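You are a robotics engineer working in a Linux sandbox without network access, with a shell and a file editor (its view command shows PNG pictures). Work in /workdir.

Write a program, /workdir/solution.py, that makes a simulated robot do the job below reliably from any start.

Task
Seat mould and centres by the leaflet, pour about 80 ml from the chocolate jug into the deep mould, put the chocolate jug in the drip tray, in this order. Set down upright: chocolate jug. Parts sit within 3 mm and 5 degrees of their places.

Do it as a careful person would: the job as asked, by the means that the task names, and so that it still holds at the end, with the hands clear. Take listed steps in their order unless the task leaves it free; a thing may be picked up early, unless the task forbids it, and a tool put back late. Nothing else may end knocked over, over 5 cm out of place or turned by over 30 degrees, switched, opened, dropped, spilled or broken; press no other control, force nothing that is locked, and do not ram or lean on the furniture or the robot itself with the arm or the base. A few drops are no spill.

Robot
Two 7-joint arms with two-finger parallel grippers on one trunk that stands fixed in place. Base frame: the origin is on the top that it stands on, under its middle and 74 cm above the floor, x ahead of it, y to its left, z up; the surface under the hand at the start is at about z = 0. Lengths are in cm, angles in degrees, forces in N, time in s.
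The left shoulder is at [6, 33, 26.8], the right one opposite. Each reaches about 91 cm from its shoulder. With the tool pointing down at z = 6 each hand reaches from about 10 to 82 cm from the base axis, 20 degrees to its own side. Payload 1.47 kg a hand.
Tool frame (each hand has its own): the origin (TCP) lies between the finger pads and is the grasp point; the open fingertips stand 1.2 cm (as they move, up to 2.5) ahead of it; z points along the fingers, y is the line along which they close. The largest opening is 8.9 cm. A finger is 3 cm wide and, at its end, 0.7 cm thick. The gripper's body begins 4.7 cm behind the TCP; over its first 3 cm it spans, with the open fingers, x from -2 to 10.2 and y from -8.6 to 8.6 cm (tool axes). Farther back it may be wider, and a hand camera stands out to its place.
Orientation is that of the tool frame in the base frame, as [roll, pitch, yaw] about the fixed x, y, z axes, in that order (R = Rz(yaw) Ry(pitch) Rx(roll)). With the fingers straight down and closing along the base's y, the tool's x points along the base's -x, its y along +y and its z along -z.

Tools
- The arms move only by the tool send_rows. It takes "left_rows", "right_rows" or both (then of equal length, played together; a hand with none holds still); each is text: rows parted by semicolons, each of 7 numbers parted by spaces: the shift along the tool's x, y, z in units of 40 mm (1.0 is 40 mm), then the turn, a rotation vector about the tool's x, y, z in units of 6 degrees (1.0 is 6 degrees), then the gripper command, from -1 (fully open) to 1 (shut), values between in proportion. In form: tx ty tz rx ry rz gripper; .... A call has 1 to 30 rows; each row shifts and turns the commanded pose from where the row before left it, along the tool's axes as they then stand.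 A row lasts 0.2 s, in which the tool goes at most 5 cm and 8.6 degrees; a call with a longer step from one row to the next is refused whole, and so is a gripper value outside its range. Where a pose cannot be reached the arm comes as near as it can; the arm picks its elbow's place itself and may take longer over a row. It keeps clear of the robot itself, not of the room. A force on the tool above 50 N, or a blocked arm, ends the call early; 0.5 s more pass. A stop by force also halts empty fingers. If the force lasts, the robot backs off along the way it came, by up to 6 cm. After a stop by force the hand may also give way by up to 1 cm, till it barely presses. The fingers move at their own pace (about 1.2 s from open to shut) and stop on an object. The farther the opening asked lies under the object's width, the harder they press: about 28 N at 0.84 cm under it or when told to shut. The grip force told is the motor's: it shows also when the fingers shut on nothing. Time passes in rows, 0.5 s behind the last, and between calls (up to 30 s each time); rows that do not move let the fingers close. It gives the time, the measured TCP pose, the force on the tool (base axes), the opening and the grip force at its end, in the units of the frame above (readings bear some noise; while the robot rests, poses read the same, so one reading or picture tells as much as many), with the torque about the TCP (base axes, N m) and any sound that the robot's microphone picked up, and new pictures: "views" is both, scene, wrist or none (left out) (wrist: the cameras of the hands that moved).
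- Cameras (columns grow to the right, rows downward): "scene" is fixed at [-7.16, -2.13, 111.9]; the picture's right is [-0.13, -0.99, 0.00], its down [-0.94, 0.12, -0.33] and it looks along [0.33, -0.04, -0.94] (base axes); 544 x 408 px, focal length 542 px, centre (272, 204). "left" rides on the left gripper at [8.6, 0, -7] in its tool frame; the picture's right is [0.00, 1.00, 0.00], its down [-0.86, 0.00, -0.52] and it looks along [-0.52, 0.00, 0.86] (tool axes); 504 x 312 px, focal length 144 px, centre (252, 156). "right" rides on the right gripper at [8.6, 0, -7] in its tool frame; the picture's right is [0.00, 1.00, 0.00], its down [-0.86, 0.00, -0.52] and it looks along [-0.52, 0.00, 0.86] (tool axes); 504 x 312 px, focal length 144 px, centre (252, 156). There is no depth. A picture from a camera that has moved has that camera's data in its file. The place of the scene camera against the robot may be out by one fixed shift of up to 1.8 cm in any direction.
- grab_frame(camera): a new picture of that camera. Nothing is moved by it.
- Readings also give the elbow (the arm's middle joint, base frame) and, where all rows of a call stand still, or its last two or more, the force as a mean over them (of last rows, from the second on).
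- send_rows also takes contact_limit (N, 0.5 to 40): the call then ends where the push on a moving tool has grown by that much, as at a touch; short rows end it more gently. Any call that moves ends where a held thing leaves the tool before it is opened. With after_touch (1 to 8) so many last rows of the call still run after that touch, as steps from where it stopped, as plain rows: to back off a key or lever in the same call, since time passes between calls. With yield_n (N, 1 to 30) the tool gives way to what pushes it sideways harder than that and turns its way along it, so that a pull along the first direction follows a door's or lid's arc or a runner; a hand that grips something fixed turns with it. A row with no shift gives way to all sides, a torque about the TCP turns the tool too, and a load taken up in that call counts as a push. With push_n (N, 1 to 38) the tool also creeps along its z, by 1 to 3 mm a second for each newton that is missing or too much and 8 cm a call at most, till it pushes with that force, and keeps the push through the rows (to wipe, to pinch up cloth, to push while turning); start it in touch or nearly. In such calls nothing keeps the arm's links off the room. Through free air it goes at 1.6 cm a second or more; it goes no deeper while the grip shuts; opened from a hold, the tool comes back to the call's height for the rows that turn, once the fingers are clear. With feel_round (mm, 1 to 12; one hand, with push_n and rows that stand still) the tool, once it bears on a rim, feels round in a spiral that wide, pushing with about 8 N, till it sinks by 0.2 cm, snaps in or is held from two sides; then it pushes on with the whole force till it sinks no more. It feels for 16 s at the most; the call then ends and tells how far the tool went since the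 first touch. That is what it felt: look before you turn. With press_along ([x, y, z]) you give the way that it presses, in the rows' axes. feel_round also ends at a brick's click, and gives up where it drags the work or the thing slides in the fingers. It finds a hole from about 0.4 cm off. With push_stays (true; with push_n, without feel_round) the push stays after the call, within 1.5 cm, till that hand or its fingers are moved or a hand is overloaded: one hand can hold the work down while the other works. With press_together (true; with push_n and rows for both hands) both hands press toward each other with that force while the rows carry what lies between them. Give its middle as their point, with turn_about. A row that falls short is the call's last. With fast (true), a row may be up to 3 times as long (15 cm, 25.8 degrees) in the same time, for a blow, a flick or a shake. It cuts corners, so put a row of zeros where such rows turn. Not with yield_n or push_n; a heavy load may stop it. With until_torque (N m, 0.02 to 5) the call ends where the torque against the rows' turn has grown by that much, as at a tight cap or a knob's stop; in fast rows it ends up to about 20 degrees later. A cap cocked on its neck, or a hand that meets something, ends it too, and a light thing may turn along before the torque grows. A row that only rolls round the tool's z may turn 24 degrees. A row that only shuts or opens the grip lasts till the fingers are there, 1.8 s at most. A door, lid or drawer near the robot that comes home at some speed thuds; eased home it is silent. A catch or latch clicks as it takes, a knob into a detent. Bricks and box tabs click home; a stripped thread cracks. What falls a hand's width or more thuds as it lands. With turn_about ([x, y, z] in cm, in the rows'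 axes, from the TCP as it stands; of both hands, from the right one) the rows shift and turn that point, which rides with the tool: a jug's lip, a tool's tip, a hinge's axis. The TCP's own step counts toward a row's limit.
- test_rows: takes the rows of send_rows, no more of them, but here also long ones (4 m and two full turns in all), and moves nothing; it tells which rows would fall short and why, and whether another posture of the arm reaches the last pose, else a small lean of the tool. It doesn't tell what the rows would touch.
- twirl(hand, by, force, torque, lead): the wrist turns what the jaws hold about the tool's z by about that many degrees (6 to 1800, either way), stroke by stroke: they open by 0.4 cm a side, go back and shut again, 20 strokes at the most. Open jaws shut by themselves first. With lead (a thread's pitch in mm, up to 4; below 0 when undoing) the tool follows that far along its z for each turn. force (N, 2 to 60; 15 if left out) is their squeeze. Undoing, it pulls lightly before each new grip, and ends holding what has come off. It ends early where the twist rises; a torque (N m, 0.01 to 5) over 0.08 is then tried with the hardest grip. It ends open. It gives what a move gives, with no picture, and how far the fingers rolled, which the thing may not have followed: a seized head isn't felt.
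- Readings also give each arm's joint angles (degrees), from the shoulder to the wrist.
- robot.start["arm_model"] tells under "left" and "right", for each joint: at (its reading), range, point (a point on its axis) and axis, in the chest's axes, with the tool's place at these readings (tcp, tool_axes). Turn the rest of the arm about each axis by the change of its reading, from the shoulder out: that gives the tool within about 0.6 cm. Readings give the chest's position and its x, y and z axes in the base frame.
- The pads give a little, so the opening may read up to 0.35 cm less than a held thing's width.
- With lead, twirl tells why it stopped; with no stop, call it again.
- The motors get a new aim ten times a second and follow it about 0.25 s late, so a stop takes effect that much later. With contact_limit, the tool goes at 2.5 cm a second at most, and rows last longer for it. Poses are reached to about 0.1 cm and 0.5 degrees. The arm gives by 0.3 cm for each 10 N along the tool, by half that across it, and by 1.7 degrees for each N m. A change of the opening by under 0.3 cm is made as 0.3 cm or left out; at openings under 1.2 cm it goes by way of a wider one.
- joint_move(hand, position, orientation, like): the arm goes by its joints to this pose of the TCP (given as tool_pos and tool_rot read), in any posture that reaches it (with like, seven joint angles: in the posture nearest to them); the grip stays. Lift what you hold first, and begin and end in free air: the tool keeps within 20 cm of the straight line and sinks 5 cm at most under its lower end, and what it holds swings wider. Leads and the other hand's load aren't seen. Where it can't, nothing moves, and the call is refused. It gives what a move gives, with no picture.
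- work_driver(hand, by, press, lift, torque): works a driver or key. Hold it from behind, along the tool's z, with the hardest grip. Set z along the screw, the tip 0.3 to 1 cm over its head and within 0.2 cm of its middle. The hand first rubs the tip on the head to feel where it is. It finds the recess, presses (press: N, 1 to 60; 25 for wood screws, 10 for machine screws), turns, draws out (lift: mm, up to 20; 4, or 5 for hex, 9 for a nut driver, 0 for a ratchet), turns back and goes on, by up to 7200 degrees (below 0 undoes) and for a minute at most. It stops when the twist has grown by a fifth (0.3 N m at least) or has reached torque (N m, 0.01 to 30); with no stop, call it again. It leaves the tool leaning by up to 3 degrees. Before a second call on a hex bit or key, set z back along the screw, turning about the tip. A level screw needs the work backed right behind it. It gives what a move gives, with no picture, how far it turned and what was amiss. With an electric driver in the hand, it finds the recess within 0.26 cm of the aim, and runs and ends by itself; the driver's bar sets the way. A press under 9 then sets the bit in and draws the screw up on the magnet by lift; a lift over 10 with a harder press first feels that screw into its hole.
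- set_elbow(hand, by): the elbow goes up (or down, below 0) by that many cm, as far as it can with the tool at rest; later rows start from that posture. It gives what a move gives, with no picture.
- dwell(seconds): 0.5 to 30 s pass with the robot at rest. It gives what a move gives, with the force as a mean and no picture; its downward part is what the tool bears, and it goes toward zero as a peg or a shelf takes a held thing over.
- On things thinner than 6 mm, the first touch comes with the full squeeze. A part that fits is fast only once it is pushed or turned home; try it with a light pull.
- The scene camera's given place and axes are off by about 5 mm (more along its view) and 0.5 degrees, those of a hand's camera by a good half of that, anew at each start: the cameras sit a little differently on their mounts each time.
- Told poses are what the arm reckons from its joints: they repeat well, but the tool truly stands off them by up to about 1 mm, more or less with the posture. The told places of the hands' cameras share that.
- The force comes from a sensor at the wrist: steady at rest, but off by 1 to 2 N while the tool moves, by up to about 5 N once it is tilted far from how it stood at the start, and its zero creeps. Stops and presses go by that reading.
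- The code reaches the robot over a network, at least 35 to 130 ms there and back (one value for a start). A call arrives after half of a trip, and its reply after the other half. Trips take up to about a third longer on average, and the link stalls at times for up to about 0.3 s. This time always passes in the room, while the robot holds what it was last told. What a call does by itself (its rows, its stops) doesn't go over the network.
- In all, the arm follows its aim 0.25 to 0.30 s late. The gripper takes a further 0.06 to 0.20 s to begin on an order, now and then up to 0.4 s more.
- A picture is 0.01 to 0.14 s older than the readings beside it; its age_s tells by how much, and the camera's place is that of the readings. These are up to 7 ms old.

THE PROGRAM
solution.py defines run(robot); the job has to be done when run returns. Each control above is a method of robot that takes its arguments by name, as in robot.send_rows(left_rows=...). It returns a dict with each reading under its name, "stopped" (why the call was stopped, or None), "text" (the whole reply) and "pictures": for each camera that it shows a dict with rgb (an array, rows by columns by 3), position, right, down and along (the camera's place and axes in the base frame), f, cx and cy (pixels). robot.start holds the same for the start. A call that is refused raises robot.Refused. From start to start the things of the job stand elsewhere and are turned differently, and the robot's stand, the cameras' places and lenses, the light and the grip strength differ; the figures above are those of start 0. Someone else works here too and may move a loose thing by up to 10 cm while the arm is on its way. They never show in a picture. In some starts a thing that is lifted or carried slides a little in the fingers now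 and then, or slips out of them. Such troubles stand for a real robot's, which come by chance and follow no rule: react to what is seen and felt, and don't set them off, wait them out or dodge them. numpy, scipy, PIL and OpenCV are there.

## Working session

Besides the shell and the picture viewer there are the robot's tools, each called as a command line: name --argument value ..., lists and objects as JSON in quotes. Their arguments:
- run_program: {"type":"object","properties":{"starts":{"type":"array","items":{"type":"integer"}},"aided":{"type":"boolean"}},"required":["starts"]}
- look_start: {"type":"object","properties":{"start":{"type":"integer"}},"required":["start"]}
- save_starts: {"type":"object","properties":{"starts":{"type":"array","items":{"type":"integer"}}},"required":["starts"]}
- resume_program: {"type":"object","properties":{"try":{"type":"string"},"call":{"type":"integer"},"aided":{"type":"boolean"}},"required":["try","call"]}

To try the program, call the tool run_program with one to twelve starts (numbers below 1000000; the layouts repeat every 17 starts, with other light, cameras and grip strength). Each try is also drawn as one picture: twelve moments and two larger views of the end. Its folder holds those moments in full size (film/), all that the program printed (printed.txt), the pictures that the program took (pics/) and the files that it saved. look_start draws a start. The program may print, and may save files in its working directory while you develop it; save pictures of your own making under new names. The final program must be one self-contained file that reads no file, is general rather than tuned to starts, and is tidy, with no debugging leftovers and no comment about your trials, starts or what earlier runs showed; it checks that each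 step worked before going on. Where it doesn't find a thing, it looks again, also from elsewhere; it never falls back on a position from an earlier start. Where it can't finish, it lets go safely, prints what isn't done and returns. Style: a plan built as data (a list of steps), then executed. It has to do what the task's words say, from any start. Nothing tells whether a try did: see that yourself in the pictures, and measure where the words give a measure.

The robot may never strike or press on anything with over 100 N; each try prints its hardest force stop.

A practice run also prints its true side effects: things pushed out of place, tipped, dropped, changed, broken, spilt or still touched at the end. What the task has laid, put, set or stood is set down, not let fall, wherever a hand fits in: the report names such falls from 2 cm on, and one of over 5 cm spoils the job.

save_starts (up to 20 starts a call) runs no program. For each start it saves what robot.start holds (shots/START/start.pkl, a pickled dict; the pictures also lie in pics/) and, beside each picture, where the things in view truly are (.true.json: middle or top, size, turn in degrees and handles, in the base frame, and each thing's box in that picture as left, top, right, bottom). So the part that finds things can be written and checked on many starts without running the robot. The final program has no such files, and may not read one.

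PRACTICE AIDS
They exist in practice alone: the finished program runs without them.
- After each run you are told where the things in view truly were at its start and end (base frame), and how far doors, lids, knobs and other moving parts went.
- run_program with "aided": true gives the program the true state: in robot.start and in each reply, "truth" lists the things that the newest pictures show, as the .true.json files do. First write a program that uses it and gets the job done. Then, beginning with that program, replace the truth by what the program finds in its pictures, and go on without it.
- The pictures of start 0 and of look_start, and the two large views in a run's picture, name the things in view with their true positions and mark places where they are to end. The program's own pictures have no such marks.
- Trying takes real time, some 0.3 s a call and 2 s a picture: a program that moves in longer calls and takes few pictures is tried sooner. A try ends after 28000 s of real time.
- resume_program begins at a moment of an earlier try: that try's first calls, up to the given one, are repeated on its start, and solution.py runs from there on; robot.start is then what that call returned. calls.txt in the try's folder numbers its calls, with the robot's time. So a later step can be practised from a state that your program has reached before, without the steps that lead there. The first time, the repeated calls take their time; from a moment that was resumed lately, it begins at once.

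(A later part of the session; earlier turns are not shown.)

run_program --starts '[5001,5002,5003,5004,5005,5006,5007,5008,5009,5010]' --aided true

```text
start 5001: the program ran to its end; ended at 1093 s after 647 calls; force stops 0; side effects: none; picture: runs/049_start5001/film.png
truly, at the start (base frame, cm): steel carrier middle [29.5, -1.2, 0.7], turned 95.0 degrees; deep mould middle [42.9, -31.8, 3.0], turned -84.0 degrees; marshmallow centre middle [22.4, 43.6, 1.0], turned -81.0 degrees; biscuit centre middle [29.3, 48.5, 1.0], turned -31.0 degrees; marzipan centre middle [58.1, 39.6, 1.0], turned 114.0 degrees; biscuit centre middle [26.7, 33.9, 1.8], turned 52.0 degrees; marzipan centre middle [36.0, 27.3, 1.8], turned -127.0 degrees; marshmallow centre middle [19.2, 30.2, 1.0], turned 86.0 degrees; marshmallow centre middle [18.2, 24.3, 1.0], turned 85.0 degrees; marzipan centre middle [36.3, 23.2, 1.8], turned -49.0 degrees; biscuit centre middle [31.1, 22.9, 1.8], turned 176.0 degrees; marzipan centre middle [42.3, 23.9, 1.0], turned -27.0 degrees; biscuit centre middle [28.0, 16.4, 1.8], turned 167.0 degrees; marshmallow centre middle [18.5, 19.2, 1.0], turned 85.0 degrees; chocolate jug middle [22.5, -25.3, 4.3], turned 140.0 degrees; drip tray top [28.4, -43.7, 0.4], turned -91.0 degrees
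truly, at the end (base frame, cm): steel carrier middle [29.5, -1.2, 0.7], turned 95.0 degrees; deep mould middle [29.5, -1.2, 1.5], turned -85.0 degrees; marshmallow centre middle [33.7, -7.6, 1.9], turned -152.0 degrees; biscuit centre middle [32.5, 6.1, 1.9], turned -106.0 degrees; marzipan centre middle [32.9, 1.5, 1.9], turned 56.0 degrees; biscuit centre middle [33.3, -3.1, 1.9], turned 23.0 degrees; marzipan centre middle [29.0, 5.7, 1.9], turned -126.0 degrees; marshmallow centre middle [29.3, 1.2, 1.9], turned 101.0 degrees; marshmallow centre middle [29.7, -3.4, 1.9], turned 165.0 degrees; marzipan centre middle [26.0, -3.7, 1.9], turned -108.0 degrees; biscuit centre middle [25.7, 0.8, 1.9], turned 160.0 degrees; marzipan centre middle [30.2, -7.9, 1.9], turned -72.0 degrees; biscuit centre middle [26.5, -8.3, 1.9], turned 154.0 degrees; marshmallow centre middle [25.4, 5.4, 1.9], turned -66.0 degrees; chocolate jug middle [28.4, -43.1, 4.7], turned 76.0 degrees; drip tray top [28.4, -43.7, 0.4], turned -91.0 degrees
seat a marshmallow centre in row 1, place 4: the right arm was stopped: stopped in row 1 (right hand): the held thing left the tool; the commanded pose is now the measured one
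About 82 of 96 ml are poured.
All done.
real 1579 cpu 111 pics 183

start 5002: the program ran to its end; ended at 858 s after 522 calls; force stops 0; side effects: none; picture: runs/049_start5002/film.png
truly, at the start (base frame, cm): steel carrier middle [41.8, 2.7, 0.7], turned -107.0 degrees; deep mould middle [45.9, -30.5, 3.0], turned -94.0 degrees; marshmallow centre middle [28.9, 44.8, 1.0], turned 87.0 degrees; biscuit centre middle [44.5, 46.0, 1.8], turned -103.0 degrees; marzipan centre middle [52.4, 43.7, 1.8], turned -108.0 degrees; biscuit centre middle [43.7, 39.4, 1.8], turned -38.0 degrees; marzipan centre middle [48.4, 39.8, 1.8], turned -103.0 degrees; marshmallow centre middle [21.4, 30.6, 1.0], turned 128.0 degrees; marshmallow centre middle [31.2, 37.4, 1.0], turned -96.0 degrees; marzipan centre middle [45.7, 34.0, 1.8], turned -31.0 degrees; biscuit centre middle [42.2, 35.9, 1.8], turned -103.0 degrees; marzipan centre middle [46.0, 29.6, 1.8], turned -103.0 degrees; biscuit centre middle [41.0, 30.8, 1.8], turned -103.0 degrees; marshmallow centre middle [25.5, 7.8, 1.0], turned -126.0 degrees; chocolate jug middle [22.1, -20.4, 4.3], turned 140.0 degrees; drip tray top [28.4, -36.9, 0.4], turned -82.0 degrees
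truly, at the end (base frame, cm): steel carrier middle [41.8, 2.7, 0.7], turned -107.0 degrees; deep mould middle [41.9, 2.7, 1.5], turned -107.0 degrees; marshmallow centre middle [43.3, -4.9, 1.9], turned 11.0 degrees; biscuit centre middle [47.3, 8.2, 1.9], turned -145.0 degrees; marzipan centre middle [45.9, 3.9, 1.9], turned -153.0 degrees; biscuit centre middle [44.6, -0.5, 1.9], turned -68.0 degrees; marzipan centre middle [43.8, 9.3, 1.9], turned -147.0 degrees; marshmallow centre middle [41.2, 0.5, 1.9], turned 97.0 degrees; marshmallow centre middle [42.5, 5.0, 1.9], turned 133.0 degrees; marzipan centre middle [39.9, -3.9, 1.9], turned -61.0 degrees; biscuit centre middle [39.1, 5.9, 1.9], turned -103.0 degrees; marzipan centre middle [37.8, 1.6, 1.9], turned -147.0 degrees; biscuit centre middle [36.3, -2.8, 1.9], turned -148.0 degrees; marshmallow centre middle [40.4, 10.3, 1.9], turned -141.0 degrees; chocolate jug middle [27.9, -36.4, 4.7], turned 136.0 degrees; drip tray top [28.4, -36.9, 0.4], turned -82.0 degrees
seat a biscuit centre in row 3, place 2: the biscuit centre is not where it should be between the fingers
seat a marzipan centre in row 2, place 1: the left arm was stopped: stopped in row 1 (left hand): the held thing left the tool; the commanded pose is now the measured one
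pour 80 ml into the mould: the jug has slid in the hand
About 84 of 96 ml are poured.
All done.
real 1356 cpu 84 pics 161

start 5003: the program ran to its end; ended at 732 s after 462 calls; force stops 0; side effects: none; picture: runs/049_start5003/film.png
truly, at the start (base frame, cm): steel carrier middle [48.0, -14.9, 0.7], turned -15.0 degrees; deep mould middle [71.7, 12.5, 3.0], turned -1.0 degrees; marshmallow centre middle [11.2, 12.2, 1.0], turned -32.0 degrees; biscuit centre middle [19.0, 12.5, 1.0], turned -99.0 degrees; biscuit centre middle [16.9, -2.0, 1.8], turned -2.0 degrees; marzipan centre middle [19.6, 3.6, 1.8], turned 24.0 degrees; marshmallow centre middle [16.7, -7.2, 1.8], turned -2.0 degrees; marshmallow centre middle [23.3, -9.6, 1.8], turned -55.0 degrees; marzipan centre middle [31.8, 9.6, 1.0], turned -4.0 degrees; biscuit centre middle [22.1, -2.1, 1.8], turned -2.0 degrees; marzipan centre middle [26.1, 4.6, 1.8], turned 164.0 degrees; biscuit centre middle [26.6, -4.6, 1.8], turned -106.0 degrees; marshmallow centre middle [28.1, -10.7, 1.8], turned 136.0 degrees; chocolate jug middle [67.4, -2.4, 4.3], turned -94.0 degrees; drip tray top [87.8, -7.9, 0.4], turned 17.0 degrees; leaflet middle [48.3, 33.8, 13.3], turned -10.0 degrees
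truly, at the end (base frame, cm): steel carrier middle [48.0, -14.9, 0.7], turned -15.0 degrees; deep mould middle [48.0, -14.8, 1.5], turned -15.0 degrees; marshmallow centre middle [40.5, -16.5, 1.9], turned -92.0 degrees; biscuit centre middle [53.6, -20.0, 1.9], turned -157.0 degrees; marzipan centre middle [49.2, -18.8, 1.9], turned 34.0 degrees; biscuit centre middle [44.9, -17.7, 1.9], turned 13.0 degrees; marzipan centre middle [54.5, -16.5, 1.9], turned -21.0 degrees; marshmallow centre middle [45.8, -14.3, 1.9], turned -40.0 degrees; marzipan centre middle [46.7, -10.7, 1.9], turned -33.0 degrees; biscuit centre middle [51.1, -12.0, 1.9], turned 13.0 degrees; marzipan centre middle [41.4, -13.0, 1.9], turned 133.0 degrees; biscuit centre middle [42.3, -9.6, 1.9], turned -90.0 degrees; marshmallow centre middle [55.4, -13.1, 1.9], turned 121.0 degrees; leaflet middle [48.3, 33.8, 13.3], turned -10.0 degrees
About 76 of 97 ml are poured.
All done.
real 1068 cpu 63 pics 139

start 5004: the program ran to its end; ended at 982 s after 620 calls; force stops 0; side effects: none; picture: runs/049_start5004/film.png
truly, at the start (base frame, cm): steel carrier middle [25.6, -9.4, 0.7], turned 163.0 degrees; deep mould middle [36.3, -44.3, 3.0], turned -88.0 degrees; marshmallow centre middle [26.8, 25.8, 1.8], turned -58.0 degrees; biscuit centre middle [32.1, 34.5, 1.0], turned 60.0 degrees; marzipan centre middle [25.7, 39.5, 1.0], turned 83.0 degrees; biscuit centre middle [28.6, 21.2, 1.8], turned -89.0 degrees; marzipan centre middle [47.8, 24.0, 1.0], turned 90.0 degrees; marshmallow centre middle [9.3, 10.9, 1.0], turned -101.0 degrees; marshmallow centre middle [23.5, 15.9, 1.8], turned -89.0 degrees; marzipan centre middle [49.1, 18.1, 1.0], turned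 99.0 degrees; biscuit centre middle [31.7, 16.1, 1.8], turned 133.0 degrees; marzipan centre middle [37.1, 5.3, 1.0], turned 8.0 degrees; biscuit centre middle [31.6, 8.6, 1.8], turned 119.0 degrees; marshmallow centre middle [18.3, 8.7, 1.0], turned 94.0 degrees; chocolate jug middle [22.0, -28.6, 4.3], turned 154.0 degrees; drip tray top [15.8, -50.5, 0.4], turned -63.0 degrees
truly, at the end (base frame, cm): steel carrier middle [25.6, -9.4, 0.7], turned 163.0 degrees; deep mould middle [25.6, -9.4, 1.5], turned -16.0 degrees; marshmallow centre middle [33.2, -7.9, 1.9], turned -85.0 degrees; biscuit centre middle [20.0, -4.1, 1.9], turned -14.0 degrees; marzipan centre middle [24.3, -5.4, 1.9], turned 16.0 degrees; biscuit centre middle [28.7, -6.7, 1.9], turned -105.0 degrees; marzipan centre middle [19.1, -7.6, 1.9], turned 18.0 degrees; marshmallow centre middle [23.5, -8.8, 1.9], turned -132.0 degrees; marshmallow centre middle [27.8, -10.1, 1.9], turned -119.0 degrees; marzipan centre middle [32.2, -11.4, 1.9], turned 99.0 degrees; biscuit centre middle [22.4, -12.2, 1.9], turned 103.0 degrees; marzipan centre middle [26.7, -13.4, 1.9], turned -93.0 degrees; biscuit centre middle [31.2, -14.8, 1.9], turned 103.0 degrees; marshmallow centre middle [18.0, -10.8, 1.9], turned 151.0 degrees; chocolate jug middle [15.8, -51.2, 4.7], turned -91.0 degrees; drip tray top [15.8, -50.5, 0.4], turned -63.0 degrees
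seat a marshmallow centre in row 3, place 1: the right arm was stopped: stopped in row 1 (right hand): the held thing left the tool; the commanded pose is now the measured one
seat a marzipan centre in row 2, place 4: the marzipan centre is not where it should be between the fingers
seat a marzipan centre in row 2, place 4: the marzipan centre is not to be seen where it was
About 79 of 97 ml are poured.
All done.
real 1575 cpu 100 pics 183

start 5005: the program ran to its end; ended at 835 s after 521 calls; force stops 0; side effects: none; picture: runs/049_start5005/film.png
truly, at the start (base frame, cm): steel carrier middle [32.6, -0.7, 0.7], turned -75.0 degrees; deep mould middle [45.8, -30.9, 3.0], turned -86.0 degrees; marshmallow centre middle [25.7, 35.3, 1.8], turned 129.0 degrees; biscuit centre middle [33.7, 40.7, 1.8], turned -173.0 degrees; marzipan centre middle [55.1, 39.0, 1.0], turned 115.0 degrees; biscuit centre middle [36.6, 31.2, 1.8], turned 86.0 degrees; marzipan centre middle [41.0, 34.2, 1.8], turned 9.0 degrees; marshmallow centre middle [27.4, 29.5, 1.8], turned 47.0 degrees; marshmallow centre middle [30.3, 24.9, 1.8], turned -164.0 degrees; marzipan centre middle [53.8, 27.1, 1.0], turned -1.0 degrees; biscuit centre middle [42.5, 27.0, 1.8], turned 105.0 degrees; marzipan centre middle [51.8, 11.8, 1.0], turned -87.0 degrees; biscuit centre middle [38.9, 22.9, 1.8], turned -60.0 degrees; marshmallow centre middle [30.7, 15.8, 1.0], turned -55.0 degrees; chocolate jug middle [31.2, -23.3, 4.3], turned 82.0 degrees; drip tray top [22.4, -39.6, 0.4], turned -56.0 degrees
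truly, at the end (base frame, cm): steel carrier middle [32.6, -0.7, 0.7], turned -75.0 degrees; deep mould middle [32.6, -0.6, 1.5], turned -75.0 degrees; marshmallow centre middle [38.0, -6.2, 1.9], turned 99.0 degrees; biscuit centre middle [34.3, 7.0, 1.9], turned 127.0 degrees; marzipan centre middle [35.6, 2.6, 1.9], turned 70.0 degrees; biscuit centre middle [36.8, -1.9, 1.9], turned 41.0 degrees; marzipan centre middle [30.9, 6.1, 1.9], turned -36.0 degrees; marshmallow centre middle [32.1, 1.7, 1.9], turned 33.0 degrees; marshmallow centre middle [33.3, -2.7, 1.9], turned -179.0 degrees; marzipan centre middle [34.5, -7.1, 1.9], turned -45.0 degrees; biscuit centre middle [28.5, 0.7, 1.9], turned 61.0 degrees; marzipan centre middle [29.9, -3.8, 1.9], turned -118.0 degrees; biscuit centre middle [31.0, -8.1, 1.9], turned -74.0 degrees; marshmallow centre middle [27.3, 5.1, 1.9], turned -19.0 degrees; chocolate jug middle [23.1, -39.0, 4.7], turned 43.0 degrees; drip tray top [22.4, -39.6, 0.4], turned -56.0 degrees
seat a marshmallow centre in row 1, place 4: the marshmallow centre is no longer where it was
seat a marshmallow centre in row 1, place 4: the marshmallow centre is not to be seen where it was
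About 80 of 94 ml are poured.
All done.
real 1392 cpu 76 pics 157

start 5006: the program ran to its end; ended at 958 s after 600 calls; force stops 0; side effects: none; picture: runs/049_start5006/film.png
truly, at the start (base frame, cm): steel carrier middle [50.8, -1.1, 0.7], turned -110.0 degrees; deep mould middle [79.9, 11.4, 3.0], turned -5.0 degrees; marshmallow centre middle [8.8, -3.0, 1.3], turned -146.0 degrees; biscuit centre middle [7.2, 13.6, 1.0], turned 143.0 degrees; marzipan centre middle [13.0, 17.8, 1.0], turned 89.0 degrees; biscuit centre middle [17.1, 4.4, 1.8], turned -28.0 degrees; marzipan centre middle [24.2, 25.0, 1.0], turned 109.0 degrees; marshmallow centre middle [17.5, -12.7, 1.0], turned 77.0 degrees; marshmallow centre middle [23.6, -0.2, 1.8], turned 0.0 degrees; marzipan centre middle [21.4, 17.2, 1.0], turned -101.0 degrees; biscuit centre middle [21.0, 4.7, 1.8], turned -86.0 degrees; marzipan centre middle [28.9, 7.8, 1.8], turned 46.0 degrees; biscuit centre middle [33.8, 9.9, 1.0], turned 33.0 degrees; marshmallow centre middle [29.1, -10.7, 1.0], turned 99.0 degrees; chocolate jug middle [70.6, -6.1, 4.3], turned 108.0 degrees; drip tray top [90.9, -11.1, 0.4], turned 29.0 degrees
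truly, at the end (base frame, cm): steel carrier middle [50.8, -1.1, 0.7], turned -110.0 degrees; deep mould middle [50.8, -1.1, 1.5], turned -110.0 degrees; marshmallow centre middle [51.8, -8.7, 1.9], turned 165.0 degrees; biscuit centre middle [56.7, 4.1, 1.9], turned -169.0 degrees; marzipan centre middle [55.1, -0.1, 1.9], turned 96.0 degrees; biscuit centre middle [53.4, -4.6, 1.9], turned -73.0 degrees; marzipan centre middle [53.3, 5.4, 1.9], turned 64.0 degrees; marshmallow centre middle [51.7, 1.1, 1.9], turned 121.0 degrees; marshmallow centre middle [50.0, -3.2, 1.9], turned 31.0 degrees; marzipan centre middle [48.4, -7.5, 1.9], turned -148.0 degrees; biscuit centre middle [48.3, 2.3, 1.9], turned -117.0 degrees; marzipan centre middle [46.8, -2.0, 1.9], turned 16.0 degrees; biscuit centre middle [45.2, -6.3, 1.9], turned 18.0 degrees; marshmallow centre middle [49.9, 6.6, 1.9], turned 130.0 degrees; chocolate jug middle [87.7, -11.9, 4.7], turned -166.0 degrees; leaflet middle [62.9, 32.0, 13.3], turned -6.0 degrees
seat a marzipan centre in row 2, place 4: the right arm was stopped: stopped in row 1 (right hand): the held thing left the tool; the commanded pose is now the measured one
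About 75 of 100 ml are poured.
All done.
real 1491 cpu 103 pics 188

start 5007: the program ran to its end; ended at 781 s after 518 calls; force stops 0; side effects: none; picture: runs/049_start5007/film.png
truly, at the start (base frame, cm): steel carrier middle [28.2, 4.2, 0.7], turned 169.0 degrees; deep mould middle [50.2, -25.6, 3.0], turned -77.0 degrees; marshmallow centre middle [42.4, 49.3, 1.0], turned -44.0 degrees; biscuit centre middle [42.2, 44.5, 1.8], turned 74.0 degrees; marzipan centre middle [59.4, 40.0, 1.0], turned 2.0 degrees; biscuit centre middle [39.9, 38.6, 1.8], turned -3.0 degrees; marzipan centre middle [46.7, 37.6, 1.8], turned -66.0 degrees; marshmallow centre middle [34.8, 36.6, 1.8], turned -90.0 degrees; marshmallow centre middle [34.8, 31.4, 1.8], turned -90.0 degrees; marzipan centre middle [57.5, 28.7, 1.0], turned -130.0 degrees; biscuit centre middle [40.0, 31.4, 1.8], turned -90.0 degrees; marzipan centre middle [58.1, 10.9, 1.0], turned 155.0 degrees; biscuit centre middle [48.9, 11.5, 1.0], turned 135.0 degrees; marshmallow centre middle [34.2, 24.9, 1.8], turned -16.0 degrees; chocolate jug middle [27.6, -20.6, 4.3], turned -1.0 degrees; drip tray top [27.6, -37.3, 0.4], turned -56.0 degrees
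truly, at the end (base frame, cm): steel carrier middle [28.2, 4.2, 0.7], turned 169.0 degrees; deep mould middle [28.2, 4.2, 1.5], turned -11.0 degrees; marshmallow centre middle [35.5, 6.4, 1.9], turned -134.0 degrees; biscuit centre middle [22.2, 9.1, 1.9], turned 0.0 degrees; marzipan centre middle [26.7, 8.1, 1.9], turned -59.0 degrees; biscuit centre middle [31.1, 7.2, 1.9], turned -64.0 degrees; marzipan centre middle [34.9, 2.7, 1.9], turned -126.0 degrees; marshmallow centre middle [25.9, 4.6, 1.9], turned -151.0 degrees; marshmallow centre middle [30.4, 3.7, 1.9], turned -103.0 degrees; marzipan centre middle [21.4, 5.5, 1.9], turned 171.0 degrees; biscuit centre middle [25.2, 1.2, 1.9], turned -150.0 degrees; marzipan centre middle [29.7, 0.1, 1.9], turned 110.0 degrees; biscuit centre middle [34.2, -0.8, 1.9], turned 105.0 degrees; marshmallow centre middle [20.8, 2.0, 1.9], turned -16.0 degrees; chocolate jug middle [28.3, -38.0, 4.7], turned -43.0 degrees; drip tray top [27.6, -37.4, 0.4], turned -56.0 degrees
seat a biscuit centre in row 3, place 2: the biscuit centre is no longer where it was
seat a biscuit centre in row 3, place 2: the biscuit centre is not to be seen where it was
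pour 80 ml into the mould: too little seems to have run out of the jug
About 76 of 97 ml are poured.
About 77 of 97 ml are poured.
All done.
real 1282 cpu 84 pics 167

start 5008: the program ran to its end; ended at 849 s after 512 calls; force stops 0; side effects: none; picture: runs/049_start5008/film.png
truly, at the start (base frame, cm): steel carrier middle [30.2, 7.7, 0.7], turned -87.0 degrees; deep mould middle [41.5, -31.1, 3.0], turned -92.0 degrees; marshmallow centre middle [21.1, 48.7, 1.0], turned 27.0 degrees; biscuit centre middle [37.5, 52.9, 1.0], turned -112.0 degrees; marzipan centre middle [39.6, 47.3, 1.0], turned 0.0 degrees; biscuit centre middle [35.4, 36.7, 1.8], turned -92.0 degrees; marzipan centre middle [40.6, 36.5, 1.8], turned -92.0 degrees; marshmallow centre middle [16.2, 28.4, 1.0], turned 77.0 degrees; marshmallow centre middle [20.4, 34.6, 1.0], turned 39.0 degrees; marzipan centre middle [43.4, 32.1, 1.8], turned 24.0 degrees; biscuit centre middle [32.4, 31.1, 1.8], turned 38.0 degrees; marzipan centre middle [40.1, 27.6, 1.8], turned -162.0 degrees; biscuit centre middle [32.2, 25.0, 1.8], turned -159.0 degrees; marshmallow centre middle [16.8, 23.8, 1.0], turned 47.0 degrees; chocolate jug middle [23.0, -18.2, 4.3], turned -90.0 degrees; drip tray top [24.9, -35.6, 0.4], turned -87.0 degrees
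truly, at the end (base frame, cm): steel carrier middle [30.2, 7.7, 0.7], turned -87.0 degrees; deep mould middle [30.2, 7.7, 1.5], turned -87.0 degrees; marshmallow centre middle [34.3, 1.1, 1.9], turned -68.0 degrees; biscuit centre middle [33.4, 14.8, 1.9], turned -173.0 degrees; marzipan centre middle [33.7, 10.2, 1.9], turned -152.0 degrees; biscuit centre middle [33.9, 5.7, 1.9], turned -138.0 degrees; marzipan centre middle [29.8, 14.6, 1.9], turned -138.0 degrees; marshmallow centre middle [30.4, 5.4, 1.9], turned 112.0 degrees; marshmallow centre middle [30.1, 10.0, 1.9], turned 8.0 degrees; marzipan centre middle [30.6, 0.9, 1.9], turned -20.0 degrees; biscuit centre middle [26.5, 9.8, 1.9], turned 38.0 degrees; marzipan centre middle [26.8, 5.3, 1.9], turned 154.0 degrees; biscuit centre middle [27.0, 0.7, 1.9], turned -175.0 degrees; marshmallow centre middle [26.3, 14.5, 1.9], turned 113.0 degrees; chocolate jug middle [24.7, -34.9, 4.7], turned 105.0 degrees; drip tray top [24.9, -35.6, 0.4], turned -87.0 degrees
About 81 of 97 ml are poured.
All done.
real 1354 cpu 84 pics 143

start 5009: the program ran to its end; ended at 731 s after 480 calls; force stops 0; side effects: none; picture: runs/049_start5009/film.png
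truly, at the start (base frame, cm): steel carrier middle [20.7, 3.4, 0.7], turned -5.0 degrees; deep mould middle [41.7, -27.4, 3.0], turned -89.0 degrees; marshmallow centre middle [22.6, 39.6, 1.8], turned -97.0 degrees; biscuit centre middle [29.1, 41.2, 1.8], turned -117.0 degrees; marzipan centre middle [48.7, 43.3, 1.0], turned 4.0 degrees; biscuit centre middle [25.5, 34.5, 1.8], turned -146.0 degrees; marzipan centre middle [33.3, 35.1, 1.8], turned -129.0 degrees; marshmallow centre middle [20.4, 35.1, 1.8], turned -17.0 degrees; marshmallow centre middle [21.3, 29.3, 1.8], turned -97.0 degrees; marzipan centre middle [52.3, 29.3, 1.0], turned 111.0 degrees; biscuit centre middle [26.4, 28.6, 1.8], turned -97.0 degrees; marzipan centre middle [43.1, 30.8, 1.0], turned 162.0 degrees; biscuit centre middle [25.8, 23.5, 1.8], turned -97.0 degrees; marshmallow centre middle [20.6, 24.1, 1.8], turned -97.0 degrees; chocolate jug middle [23.5, -16.6, 4.3], turned 111.0 degrees; drip tray top [20.1, -36.3, 0.4], turned -95.0 degrees
truly, at the end (base frame, cm): steel carrier middle [20.7, 3.4, 0.7], turned -5.0 degrees; deep mould middle [20.7, 3.3, 1.5], turned -5.0 degrees; marshmallow centre middle [27.9, 6.3, 1.9], turned -115.0 degrees; biscuit centre middle [14.2, 7.5, 1.9], turned 154.0 degrees; marzipan centre middle [18.8, 7.1, 1.9], turned -70.0 degrees; biscuit centre middle [23.3, 6.7, 1.9], turned -147.0 degrees; marzipan centre middle [22.7, -0.4, 1.9], turned 157.0 degrees; marshmallow centre middle [18.4, 3.5, 1.9], turned 29.0 degrees; marshmallow centre middle [23.0, 3.1, 1.9], turned -38.0 degrees; marzipan centre middle [14.0, 3.9, 1.9], turned 51.0 degrees; biscuit centre middle [18.2, -0.1, 1.9], turned -97.0 degrees; marzipan centre middle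 [27.5, 2.8, 1.9], turned 116.0 degrees; biscuit centre middle [27.3, -0.8, 1.9], turned -112.0 degrees; marshmallow centre middle [13.6, 0.3, 1.9], turned -97.0 degrees; chocolate jug middle [20.7, -35.8, 4.7], turned 42.0 degrees; drip tray top [20.1, -36.3, 0.4], turned -95.0 degrees
seat a marshmallow centre in row 3, place 1: the marshmallow is not in the right hand
About 76 of 98 ml are poured.
All done.
real 1210 cpu 69 pics 148

start 5010: the program ran to its end; ended at 997 s after 598 calls; force stops 0; side effects: none; picture: runs/049_start5010/film.png
truly, at the start (base frame, cm): steel carrier middle [35.7, 7.8, 0.7], turned 2.0 degrees; deep mould middle [48.8, -29.3, 3.0], turned -84.0 degrees; marshmallow centre middle [14.3, 39.8, 1.0], turned 143.0 degrees; biscuit centre middle [39.1, 52.8, 1.0], turned -67.0 degrees; marzipan centre middle [53.4, 40.6, 1.8], turned -99.0 degrees; biscuit centre middle [43.0, 35.2, 1.8], turned -86.0 degrees; marzipan centre middle [47.8, 35.6, 1.8], turned 119.0 degrees; marshmallow centre middle [21.5, 29.1, 1.0], turned -31.0 degrees; marshmallow centre middle [26.8, 35.9, 1.0], turned -156.0 degrees; marzipan centre middle [48.1, 29.5, 1.8], turned -109.0 degrees; biscuit centre middle [43.1, 31.1, 1.8], turned -109.0 degrees; marzipan centre middle [45.9, 22.6, 1.8], turned 34.0 degrees; biscuit centre middle [41.5, 26.2, 1.8], turned -109.0 degrees; marshmallow centre middle [34.9, 26.7, 1.8], turned 36.0 degrees; chocolate jug middle [23.3, -16.2, 4.3], turned -139.0 degrees; drip tray top [26.2, -34.4, 0.4], turned -129.0 degrees
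truly, at the end (base frame, cm): steel carrier middle [35.7, 7.8, 0.7], turned 2.0 degrees; deep mould middle [35.7, 7.9, 1.5], turned 2.0 degrees; marshmallow centre middle [42.6, 11.7, 1.9], turned -103.0 degrees; biscuit centre middle [28.9, 11.3, 1.9], turned -141.0 degrees; biscuit centre middle [38.0, 11.6, 1.9], turned -131.0 degrees; marzipan centre middle [29.0, 7.6, 1.9], turned 73.0 degrees; marzipan centre middle [42.7, 8.0, 1.9], turned -139.0 degrees; biscuit centre middle [42.7, 4.5, 1.9], turned -140.0 degrees; biscuit centre middle [33.7, 4.3, 1.9], turned 139.0 degrees; marshmallow centre middle [29.0, 4.2, 1.9], turned 38.0 degrees; chocolate jug middle [25.9, -33.7, 4.7], turned 108.0 degrees; drip tray top [26.2, -34.4, 0.4], turned -129.0 degrees; mould rest middle [48.9, -29.3, 1.0], turned -84.0 degrees; white board middle [44.0, 33.6, 0.4], turned -109.0 degrees; drip tray middle [26.2, -34.4, 0.6], turned -129.0 degrees
seat a marshmallow centre in row 3, place 1: the left arm finds no clear way to [30. 58.  8.]
seat a biscuit centre in row 1, place 1: the biscuit centre is not to be seen where it was
About 77 of 96 ml are poured.
All done.
real 1579 cpu 208 pics 174
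```

```bash
cd /workdir && ls runs | tail -15 && cat build.sh && wc -l solution.py sol.py && cat dev/rep.sh
```

```text
048_start352
048_start353
048_start357
048_start362
048_start365
049_start5001
049_start5002
049_start5003
049_start5004
049_start5005
049_start5006
049_start5007
049_start5008
049_start5009
049_start5010
#!/bin/bash
cd /workdir
python3 - "$@" <<'P'
import sys,glob
parts=[open(f).read().strip('\n') for f in sorted(glob.glob('src/*.py'))]
open('sol.py','w').write('\n\n\n'.join(parts)+'\n')
parts+=[open(f).read().strip('\n') for f in sys.argv[1:]]
open('solution.py','w').write('\n\n\n'.join(parts)+'\n')
P
python3 -m py_compile solution.py
  2505 solution.py
  2415 sol.py
  4920 total
#!/bin/bash
# short report of the runs with a number
for r in /workdir/runs/$1_*; do echo == $(basename $r); grep "SETBACK\|TRUTH\|REFUSED\|gauge [0-9N]\|tilt_keeping" $r/log.txt | awk '!($2=="TRUTH" && $1<60)' | cut -c1-150 | uniq -c -f1 | cut -c6- | head -${2:-25}; done
```

```bash
cd /workdir && dev/rep.sh 049 30; cat dev/log.py
```

```text
== 049_start5001
 1  124.8 SETBACK the right arm was stopped: stopped in row 1 (right hand): the held thing left the tool; the commanded pose is now the measured one
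 1  179.2     TRUTH marshmallow centre [ 63.  -20.9   1.5] 25 -> [ 62.6 -21.2   1. ] 0
 1  294.0     TRUTH marshmallow centre [ 66.2 -30.    1.2] 166 -> [ 65.9 -29.9   1. ] 180
 1  380.6     TRUTH marzipan centre [42.3 23.9  1. ] 0 -> [58.1 39.6  1. ] 0
 1  421.5     TRUTH marshmallow centre [ 63.  -23.9   1.4] 156 -> [ 62.6 -24.3   1. ] 180
 4  555.4     TRUTH marzipan centre [42.3 23.9  1. ] 0 -> [58.1 39.6  1. ] 0
 1  762.9     TRUTH marzipan centre [36.  27.3  1.8] 0 -> [58.1 39.6  1. ] 0
 1  815.3     TRUTH marzipan centre [29.   5.7  1.9] 0 -> [58.1 39.6  1. ] 0
 1  871.8     TRUTH marzipan centre [29.   5.7  1.9] 0 -> [32.9  1.5  1.9] 0
 1  871.8     gauge 96.14675926945327
 2  879.8     TRUTH marzipan centre [29.   5.7  1.9] 0 -> [32.9  1.5  1.9] 0
 1  969.4     tilt_keeping 61.541580615903584
 1  969.4     tilt_keeping 87.98094642793879
 1 1087.5     gauge 14.567690798402012
== 049_start5002
 1  213.7     TRUTH marshmallow centre [42.1 59.9  1.3] 166 -> [41.8 59.8  1. ] 180
 1  369.9 SETBACK the biscuit centre is not where it should be between the fingers
 1  512.6 SETBACK the left arm was stopped: stopped in row 1 (left hand): the held thing left the tool; the commanded pose is now the measured one
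 1  651.9     gauge 96.14675926945327
 1  703.7 SETBACK the jug has slid in the hand
 1  719.5     gauge 97.60352834929348
 1  755.1     tilt_keeping 61.541580615903584
 1  755.1     tilt_keeping 87.98094642793879
 1  850.2     gauge 12.625332025281743
== 049_start5003
10   66.9     TRUTH marzipan centre [19.6  3.6  1.8] 0 -> [1.  9.1 1. ] 0
 1  577.0     gauge 97.11793865601342
 1  634.2     tilt_keeping 61.30174896034788
 1  634.2     tilt_keeping 87.25732063420762
 1  727.2     gauge 21.36594650432295
== 049_start5004
 1  153.3     TRUTH marshmallow centre [ 60.2 -36.    1.6] 24 -> [ 59.7 -36.2   1. ] 0
 1  313.7 SETBACK the right arm was stopped: stopped in row 1 (right hand): the held thing left the tool; the commanded pose is now the measured one
 1  534.2     TRUTH marzipan centre [ 60.2 -38.9   1.3] 156 -> [ 59.7 -39.1   1. ] 180
 1  618.7     TRUTH marzipan centre [47.8 24.   1. ] 0 -> [53.1 25.7  1. ] 0
 1  618.7 SETBACK the marzipan centre is not where it should be between the fingers
 1  623.5 SETBACK the marzipan centre is not to be seen where it was
 1  741.3     gauge 96.63234896273335
 1  869.7     tilt_keeping 61.421652218043086
 1  869.7     tilt_keeping 87.60598180427448
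 1  976.1     gauge 17.96681865136248
== 049_start5005
 2   83.2     TRUTH marzipan centre [41.  34.2  1.8] 0 -> [51.8 11.8  1. ] 0
 1  109.7     TRUTH marzipan centre [55.1 39.   1. ] 0 -> [53.8 27.1  1. ] 0
 1  109.7     TRUTH marzipan centre [41.  34.2  1.8] 0 -> [51.8 11.8  1. ] 0
 1  123.0     TRUTH marshmallow centre [30.7 15.8  1. ] 90 -> [24.4 15.7  1. ] 90
 1  123.0 SETBACK the marshmallow centre is no longer where it was
 1  124.6     TRUTH marshmallow centre [24.2 15.7  1. ] 90 -> [22.3 15.4  1. ] 90
 1  128.6     TRUTH marzipan centre [41.  34.2  1.8] 0 -> [51.8 11.8  1. ] 0
 1  128.6 SETBACK the marshmallow centre is not to be seen where it was
 1  144.9     TRUTH marzipan centre [55.1 39.   1. ] 0 -> [53.8 27.1  1. ] 0
 1  144.9     TRUTH marzipan centre [41.  34.2  1.8] 0 -> [51.8 11.8  1. ] 0
 1  180.9     TRUTH marshmallow centre [21.  24.1  1.4] 157 -> [21.1 23.6  1. ] 180
 1  222.4     TRUTH marzipan centre [41.  34.2  1.8] 0 -> [51.8 11.8  1. ] 0
 1  307.1     TRUTH marzipan centre [53.8 27.1  1. ] 0 -> [51.8 11.8  1. ] 0
 1  347.2     TRUTH marzipan centre [41.  34.2  1.8] 0 -> [51.8 11.8  1. ] 0
 1  384.7     TRUTH marzipan centre [55.1 39.   1. ] 0 -> [53.8 27.1  1. ] 0
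 1  384.7     TRUTH marzipan centre [41.  34.2  1.8] 0 -> [51.8 11.8  1. ] 0
 1  418.3     TRUTH marzipan centre [55.1 39.   1. ] 0 -> [53.8 27.1  1. ] 0
 1  418.3     TRUTH marzipan centre [41.  34.2  1.8] 0 -> [51.8 11.8  1. ] 0
 1  458.3     TRUTH marzipan centre [55.1 39.   1. ] 0 -> [53.8 27.1  1. ] 0
 1  465.1     TRUTH marzipan centre [53.8 27.1  1. ] 0 -> [51.8 11.8  1. ] 0
 1  490.0     TRUTH marzipan centre [55.1 39.   1. ] 0 -> [53.8 27.1  1. ] 0
 1  490.0     TRUTH marzipan centre [41.  34.2  1.8] 0 -> [51.8 11.8  1. ] 0
 1  519.4     TRUTH marzipan centre [55.1 39.   1. ] 0 -> [53.8 27.1  1. ] 0
 1  537.2     TRUTH marzipan centre [34.4 -7.2  5.2] 1 -> [29.9 -3.8  1.9] 0
 1  585.7     TRUTH marzipan centre [30.9  6.1  5.2] 1 -> [34.5 -7.1  1.9] 0
 1  585.7     TRUTH marzipan centre [30.9  6.1  5.2] 1 -> [29.9 -3.8  1.9] 0
 1  615.5     TRUTH marzipan centre [35.6  2.6  5.3] 1 -> [34.5 -7.1  1.9] 0
 1  615.5     TRUTH marzipan centre [35.6  2.6  5.3] 1 -> [29.9 -3.8  1.9] 0
 1  627.9     TRUTH marzipan centre [34.5 -7.1  1.9] 0 -> [29.9 -3.8  1.9] 0
 1  655.1     gauge 94.204400496333
== 049_start5006
 1   98.1     TRUTH marshmallow centre [ 29.1 -10.7   1. ] 0 -> [23.6 -0.2  1.8] 0
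 1  100.7     TRUTH biscuit centre [17.1  4.4  1.8] 0 -> [21.   4.7  1.8] 0
 1  105.6     TRUTH marzipan centre [21.4 17.2  1. ] 0 -> [28.9  7.8  1.8] 0
 1  169.1     TRUTH biscuit centre [21.   4.7  1.8] 0 -> [33.8  9.9  1. ] 0
 1  186.7     TRUTH marshmallow centre [51.7  1.   5.3] 1 -> [50.  -3.2  1.9] 0
 1  222.1     TRUTH marzipan centre [21.4 17.2  1. ] 0 -> [28.9  7.8  1.8] 0
 1  251.0     TRUTH marshmallow centre [18.  -9.1  1.1] 7 -> [18.  -9.2  1. ] 0
 1  273.6     TRUTH marshmallow centre [51.7  1.   1.9] 0 -> [50.  -3.2  1.9] 0
 1  283.9     TRUTH marzipan centre [21.4 17.2  1. ] 0 -> [28.9  7.8  1.8] 0
 1  283.9     TRUTH biscuit centre [21.   4.7  1.8] 0 -> [33.8  9.9  1. ] 0
 8  297.4     TRUTH marshmallow centre [51.7  1.   1.9] 0 -> [50.  -3.2  1.9] 0
 1  536.4 SETBACK the right arm was stopped: stopped in row 1 (right hand): the held thing left the tool; the commanded pose is now the measured one
 3  550.5     TRUTH marshmallow centre [51.7  1.   1.9] 0 -> [50.  -3.2  1.9] 0
 1  658.8     gauge 99.54588712241376
 1  672.2     TRUTH marshmallow centre [51.7  1.   1.9] 0 -> [50.  -3.2  1.9] 0
 1  712.4     tilt_keeping 60.70294807129678
 1  712.4     tilt_keeping 85.74972281654502
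 1  779.8     TRUTH biscuit centre [53.4 -4.6  1.9] 0 -> [45.2 -6.3  1.9] 0
 1  952.5     gauge 24.76507435728342
== 049_start5007
 1  312.1     TRUTH biscuit centre [39.9 38.6  1.8] 0 -> [36.4 41.8  1.8] 0
 1  312.1     TRUTH biscuit centre [36.4 41.8  1.8] 0 -> [36.  42.2  1.8] 0
 1  312.1 SETBACK the biscuit centre is no longer where it was
 1  314.5 SETBACK the biscuit centre is not to be seen where it was
 1  553.4     gauge 96.63234896273335
 1  613.0     tilt_keeping 61.421652218043086
 1  613.0     tilt_keeping 87.60598180427448
 1  666.5 SETBACK too little seems to have run out of the jug
 1  684.7     gauge 20.394767117762818
 1  772.0     gauge 19.90917742448275
== 049_start5008
 1  650.9     TRUTH marzipan centre [48.1 54.   1.5] 24 -> [47.6 53.7  1. ] 0
 1  708.3     gauge 96.63234896273335
 1  748.8     tilt_keeping 61.421652218043086
 1  748.8     tilt_keeping 87.60598180427448
 1  843.0     gauge 16.02445987824221
== 049_start5009
 1  134.6     TRUTH marshmallow centre [20.4 35.1  1.8] 0 -> [22.6 39.6  1.8] 0
 1  205.4     TRUTH marshmallow centre [18.4  3.5  1.9] 0 -> [22.6 39.6  1.8] 0
 1  227.5 SETBACK the marshmallow is not in the right hand
 1  228.7     TRUTH marshmallow centre [22.5 39.6  5.2] 0 -> [22.6 39.6  1.8] 0
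 2  273.9     TRUTH marshmallow centre [23.   3.1  1.9] 0 -> [18.4  3.5  1.9] 0
 2  331.1     TRUTH marshmallow centre [23.   3.1  1.9] 0 -> [27.9  6.3  1.9] 0
 1  343.7     TRUTH marshmallow centre [23.   3.1  1.9] 0 -> [18.4  3.5  1.9] 0
 1  368.5     TRUTH marshmallow centre [23.   3.1  1.9] 0 -> [27.9  6.3  1.9] 0
 1  368.5     TRUTH marshmallow centre [23.   3.1  1.9] 0 -> [18.4  3.5  1.9] 0
 1  412.2     TRUTH marshmallow centre [13.6  0.3  1.9] 0 -> [27.9  6.3  1.9] 0
 1  412.2     TRUTH marshmallow centre [13.6  0.3  1.9] 0 -> [18.4  3.5  1.9] 0
 1  412.2     TRUTH marshmallow centre [13.6  0.3  1.9] 0 -> [23.   3.1  1.9] 0
 1  442.1     TRUTH marshmallow centre [13.6  0.3  1.9] 0 -> [27.9  6.3  1.9] 0
 1  442.1     TRUTH marshmallow centre [13.6  0.3  1.9] 0 -> [18.4  3.5  1.9] 0
 1  452.4     TRUTH marshmallow centre [18.4  3.5  1.9] 0 -> [23.   3.1  1.9] 0
 1  472.7     TRUTH marshmallow centre [13.6  0.3  1.9] 0 -> [27.9  6.3  1.9] 0
 1  472.7     TRUTH marshmallow centre [13.6  0.3  1.9] 0 -> [18.4  3.5  1.9] 0
 1  472.7     TRUTH marshmallow centre [13.6  0.3  1.9] 0 -> [23.   3.1  1.9] 0
 1  505.4     TRUTH marshmallow centre [13.6  0.3  1.9] 0 -> [27.9  6.3  1.9] 0
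 1  505.4     TRUTH marshmallow centre [13.6  0.3  1.9] 0 -> [18.4  3.5  1.9] 0
 1  505.4     TRUTH marshmallow centre [13.6  0.3  1.9] 0 -> [23.   3.1  1.9] 0
 1  535.4     TRUTH marshmallow centre [13.6  0.3  1.9] 0 -> [27.9  6.3  1.9] 0
 1  535.4     TRUTH marshmallow centre [13.6  0.3  1.9] 0 -> [18.4  3.5  1.9] 0
 1  535.4     TRUTH marshmallow centre [13.6  0.3  1.9] 0 -> [23.   3.1  1.9] 0
 1  571.0     gauge 97.60352834929348
 1  621.9     tilt_keeping 61.18186891457119
 1  621.9     tilt_keeping 86.92707089529304
 1  721.0     gauge 21.36594650432295
== 049_start5010
 1  122.2     TRUTH biscuit centre [43.  35.2  1.8] 0 -> [38.9 34.5  1.8] 0
 2  349.3   REFUSED joint_move was refused: it found no way there; nothing moved left [-17.0, 4.0, 2.0, 167.0, 71.0, -32.0, -15.0] [29.5 58.4  7.5]
 1  349.3 SETBACK the left arm finds no clear way to [30. 58.  8.]
 1  472.8 SETBACK the biscuit centre is not to be seen where it was
 1  808.7     gauge 96.14675926945327
 1  888.5     tilt_keeping 61.541580615903584
 1  888.5     tilt_keeping 87.98094642793879
 1  986.2     gauge 19.42358773120268
# dev hook: logs calls, fits and truth; does not change behaviour
import pickle as _pk, time as _time, sys as _sys, traceback as _tb
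_LOG=open('log.txt','w'); _S=[]; _B={}
np.set_printoptions(suppress=True,precision=2,linewidth=200)
def _log(*a):
    b=_B.get('b'); print(f"{b.readings['t']:6.1f}" if b else '',*a,file=_LOG,flush=True)
_call=Rig.call
def _callw(self,control,**k):
    _B['b']=self; _B['n']=_B.get('n',0)+1
    try: r=_call(self,control,**k)
    except Setback as e: _log('  REFUSED',str(e)[:60],k.get('hand'),np.round(k.get('like',0)).tolist(),np.round(k.get('position',0),1)); raise
    if r.get('truth') is not None:
        old=_B.get('truth') or []; _B['truth']=r['truth']; P=lambda t:np.array(t.get('centre',t.get('top')))
        for t in r['truth']:
            o=min([u for u in old if u['name']==t['name']],key=lambda u:length(P(u)-P(t)),default=None); h=[a.held for a in self.arms if a.held]
            if o and len(old)==len(r['truth']) and (length(P(o)-P(t))>0.45 or abs(o.get('tilt',0)-t.get('tilt',0))>6) and not (h and h[0].name in t['name'] and length(h[0].frame.pos-P(t))<(0.45 if h[0].name in LOOKS else 5.5)): _log('    TRUTH',t['name'],P(o),o.get('tilt'),'->',P(t),t.get('tilt'))
    if control!='grab_frame':
        h=k.get('hand') or ('left' if 'left_rows' in k else 'right' if 'right_rows' in k else self.active.hand); a=self.arms[h=='right']; p=a.pose
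        _log(f"  #{_B['n']} {control[:5]} {h[0]} {p.pos} h{wrap(p.heading):.0f} p{p.pitch:.0f} q{a.posture.round().astype(int).tolist() if control=='joint_move' else ''} o{a.reading('opening')} g{a.reading('grasp_force')} F{a.reading('contact_force')}",(r.get('stopped') or '').replace('the force on the tool changed by as much as was asked','TOUCH').split(';')[0],r.get('sound') or '','<'.join(_sys._getframe(i).f_code.co_name for i in (3,4,5)) if control=='send_rows' else '')
    return r
Rig.call=_callw
_look=Arm.look
def _lookw(self):
    v=_look(self); f=_sys._getframe(1); names=[]
    while f and len(names)<3: names.append(f.f_code.co_name); f=f.f_back
    v.index=len(_S)
    _S.append(dict(tag='<'.join(names),hand=self.hand,rgb=v.rgb,told=(v.told.pos,v.told.rot),focal=v.focal,middle=v.middle,tool=(v.tool.pos,v.tool.rot),opening=v.opening,truth=_B.get('truth'),error=self.camera.error.copy(),table=self.camera.table,things=[(t.name,t.frame.pos,t.frame.rot) for t in self.rig.things],walls=[(t.frame.pos,t.frame.rot) for t in self.rig.fixtures if t.name=='wall'],top=self.rig.table and (self.rig.table.frame.pos,self.rig.table.frame.rot,self.rig.table.parts[0].long,self.rig.table.parts[0].wide),q=self.posture))
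    _log(f"  #{_B['n']} look {v.index} {_S[-1]['tag']}")
    return v
Arm.look=_lookw
def _true(name,pos):
    c=[t for t in _B.get('truth') or [] if name in t['name']]
    if not c: return ''
    t=min(c,key=lambda t:apart(t.get('centre',t.get('top')),pos)); p=np.array(t.get('centre',t.get('top')))
    return f"true {p} y{t['yaw']} t{t.get('tilt')} d{(pos-p)[:2]}"
_fit=fit
def fit(shape,frame,views,*a,**k):
    F=_fit(shape,frame,views,*a,**k); n=next((n for n,s in SHAPES.items() if s is shape),None); who=_sys._getframe(1).f_code.co_name
    if n and who not in('<genexpr>','slid_jug'): _log(f"    fit {n} {[getattr(v,'index',-1) for v in views][-3:]} s{F.support:.2f}/{F.count} {F.frame.pos} y{F.frame.yaw:.1f} t{F.frame.tilt:.1f} moved{F.frame.pos-frame.pos}",_true(n.split()[-1],F.frame.pos))
    return F
def _wrap(name,after=None):
    f=globals()[name]
    def g(*a,**k):
        r=f(*a,**k); _log('   ',name,after(r,*a) if after else r); return r
    globals()[name]=g
_wrap('pinch',lambda r,b,a,c:f"{c.name} {a.asked} {a.reading('grasp_force')}"); _wrap("contents"); _wrap("gauge"); _wrap('seat_miss',lambda r,b,c,cav:f"{r:.2f} {b['mould'].frame.into(c.frame.pos)-seat(cav)}"); _wrap('mould_is_seated'); _wrap('tilt_keeping')
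_meas=Bench.measure
def _measw(self,t,views,*a,**k):
    global best_of
    keep=best_of; got=[]; f0=t.frame
    def bo(fits): got.append(keep(fits)); return got[-1]
    best_of=bo
    try: r=_meas(self,t,views,*a,**k)
    finally: best_of=keep
    F=got[-1]; _log(f"    fit {t.name} {[getattr(v,'index',-1) for v in views][-3:]} s{F.support:.2f}/{F.count} {F.frame.pos} y{F.frame.yaw:.1f} t{F.frame.tilt:.1f} moved{F.frame.pos-f0.pos}",_true(t.name,F.frame.pos)); return r
Bench.measure=_measw
_oj=Bench.orient_jug
def _ojw(self,v): _oj(self,v); f=self['jug'].frame; _log(f'    oriented {f.pos} {f.yaw:.0f}',_true('jug',f.pos))
Bench.orient_jug=_ojw
_sj=Arm.sight_jug
def _sjw(self):
    global slid_jug
    keep=slid_jug; got=[]
    def sj(*a): got.append(keep(*a)); return got[-1]
    slid_jug=sj; f0=self.held.frame
    try: return _sj(self)
    finally:
        slid_jug=keep
        if got: F=got[-1]; t=[t for t in _B.get('truth') or [] if 'jug' in t['name']]; _log(f"    sight s{F.support:.2f}/{F.count} {F.frame.pos} t{F.frame.tilt:.0f} moved{F.frame.pos-f0.pos}", t and f"true {np.array(t[0].get('centre',t[0].get('top')))} t{t[0].get('tilt')}")
Arm.sight_jug=_sjw
_study=Bench.study
def _studyw(self,c):
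    r=_study(self,c); _log('    studied',c.name,c.frame.pos,f'tilt {c.frame.tilt:.0f} axis {bearing(c.frame.rot[:,2]):.0f}',_true(c.name,c.frame.pos),len(self.centres)); return r
Bench.study=_studyw
_co=carry_out
def carry_out(bench,step):
    _B['b']=bench; _log('STEP',step.text,f"(call {_B.get('n',0)})")
    if _B.get('stop') and _B['stop'] in step.text: return False
    return _co(bench,step)
_rec=recover
def recover(bench):
    _log('SETBACK',_sys.exc_info()[1]); _rec(bench)
_run=run
def run(robot):
    t0=_time.time(); c0=_time.process_time()
    try: _run(robot)
    finally:
        _pk.dump({k:v for k,v in robot.start.items() if k!='pictures'},open('start.pkl','wb')); _pk.dump(_S,open('S.pkl','wb')); print(f"real {_time.time()-t0:.0f} cpu {_time.process_time()-c0:.0f} pics {len(_S)}")
```

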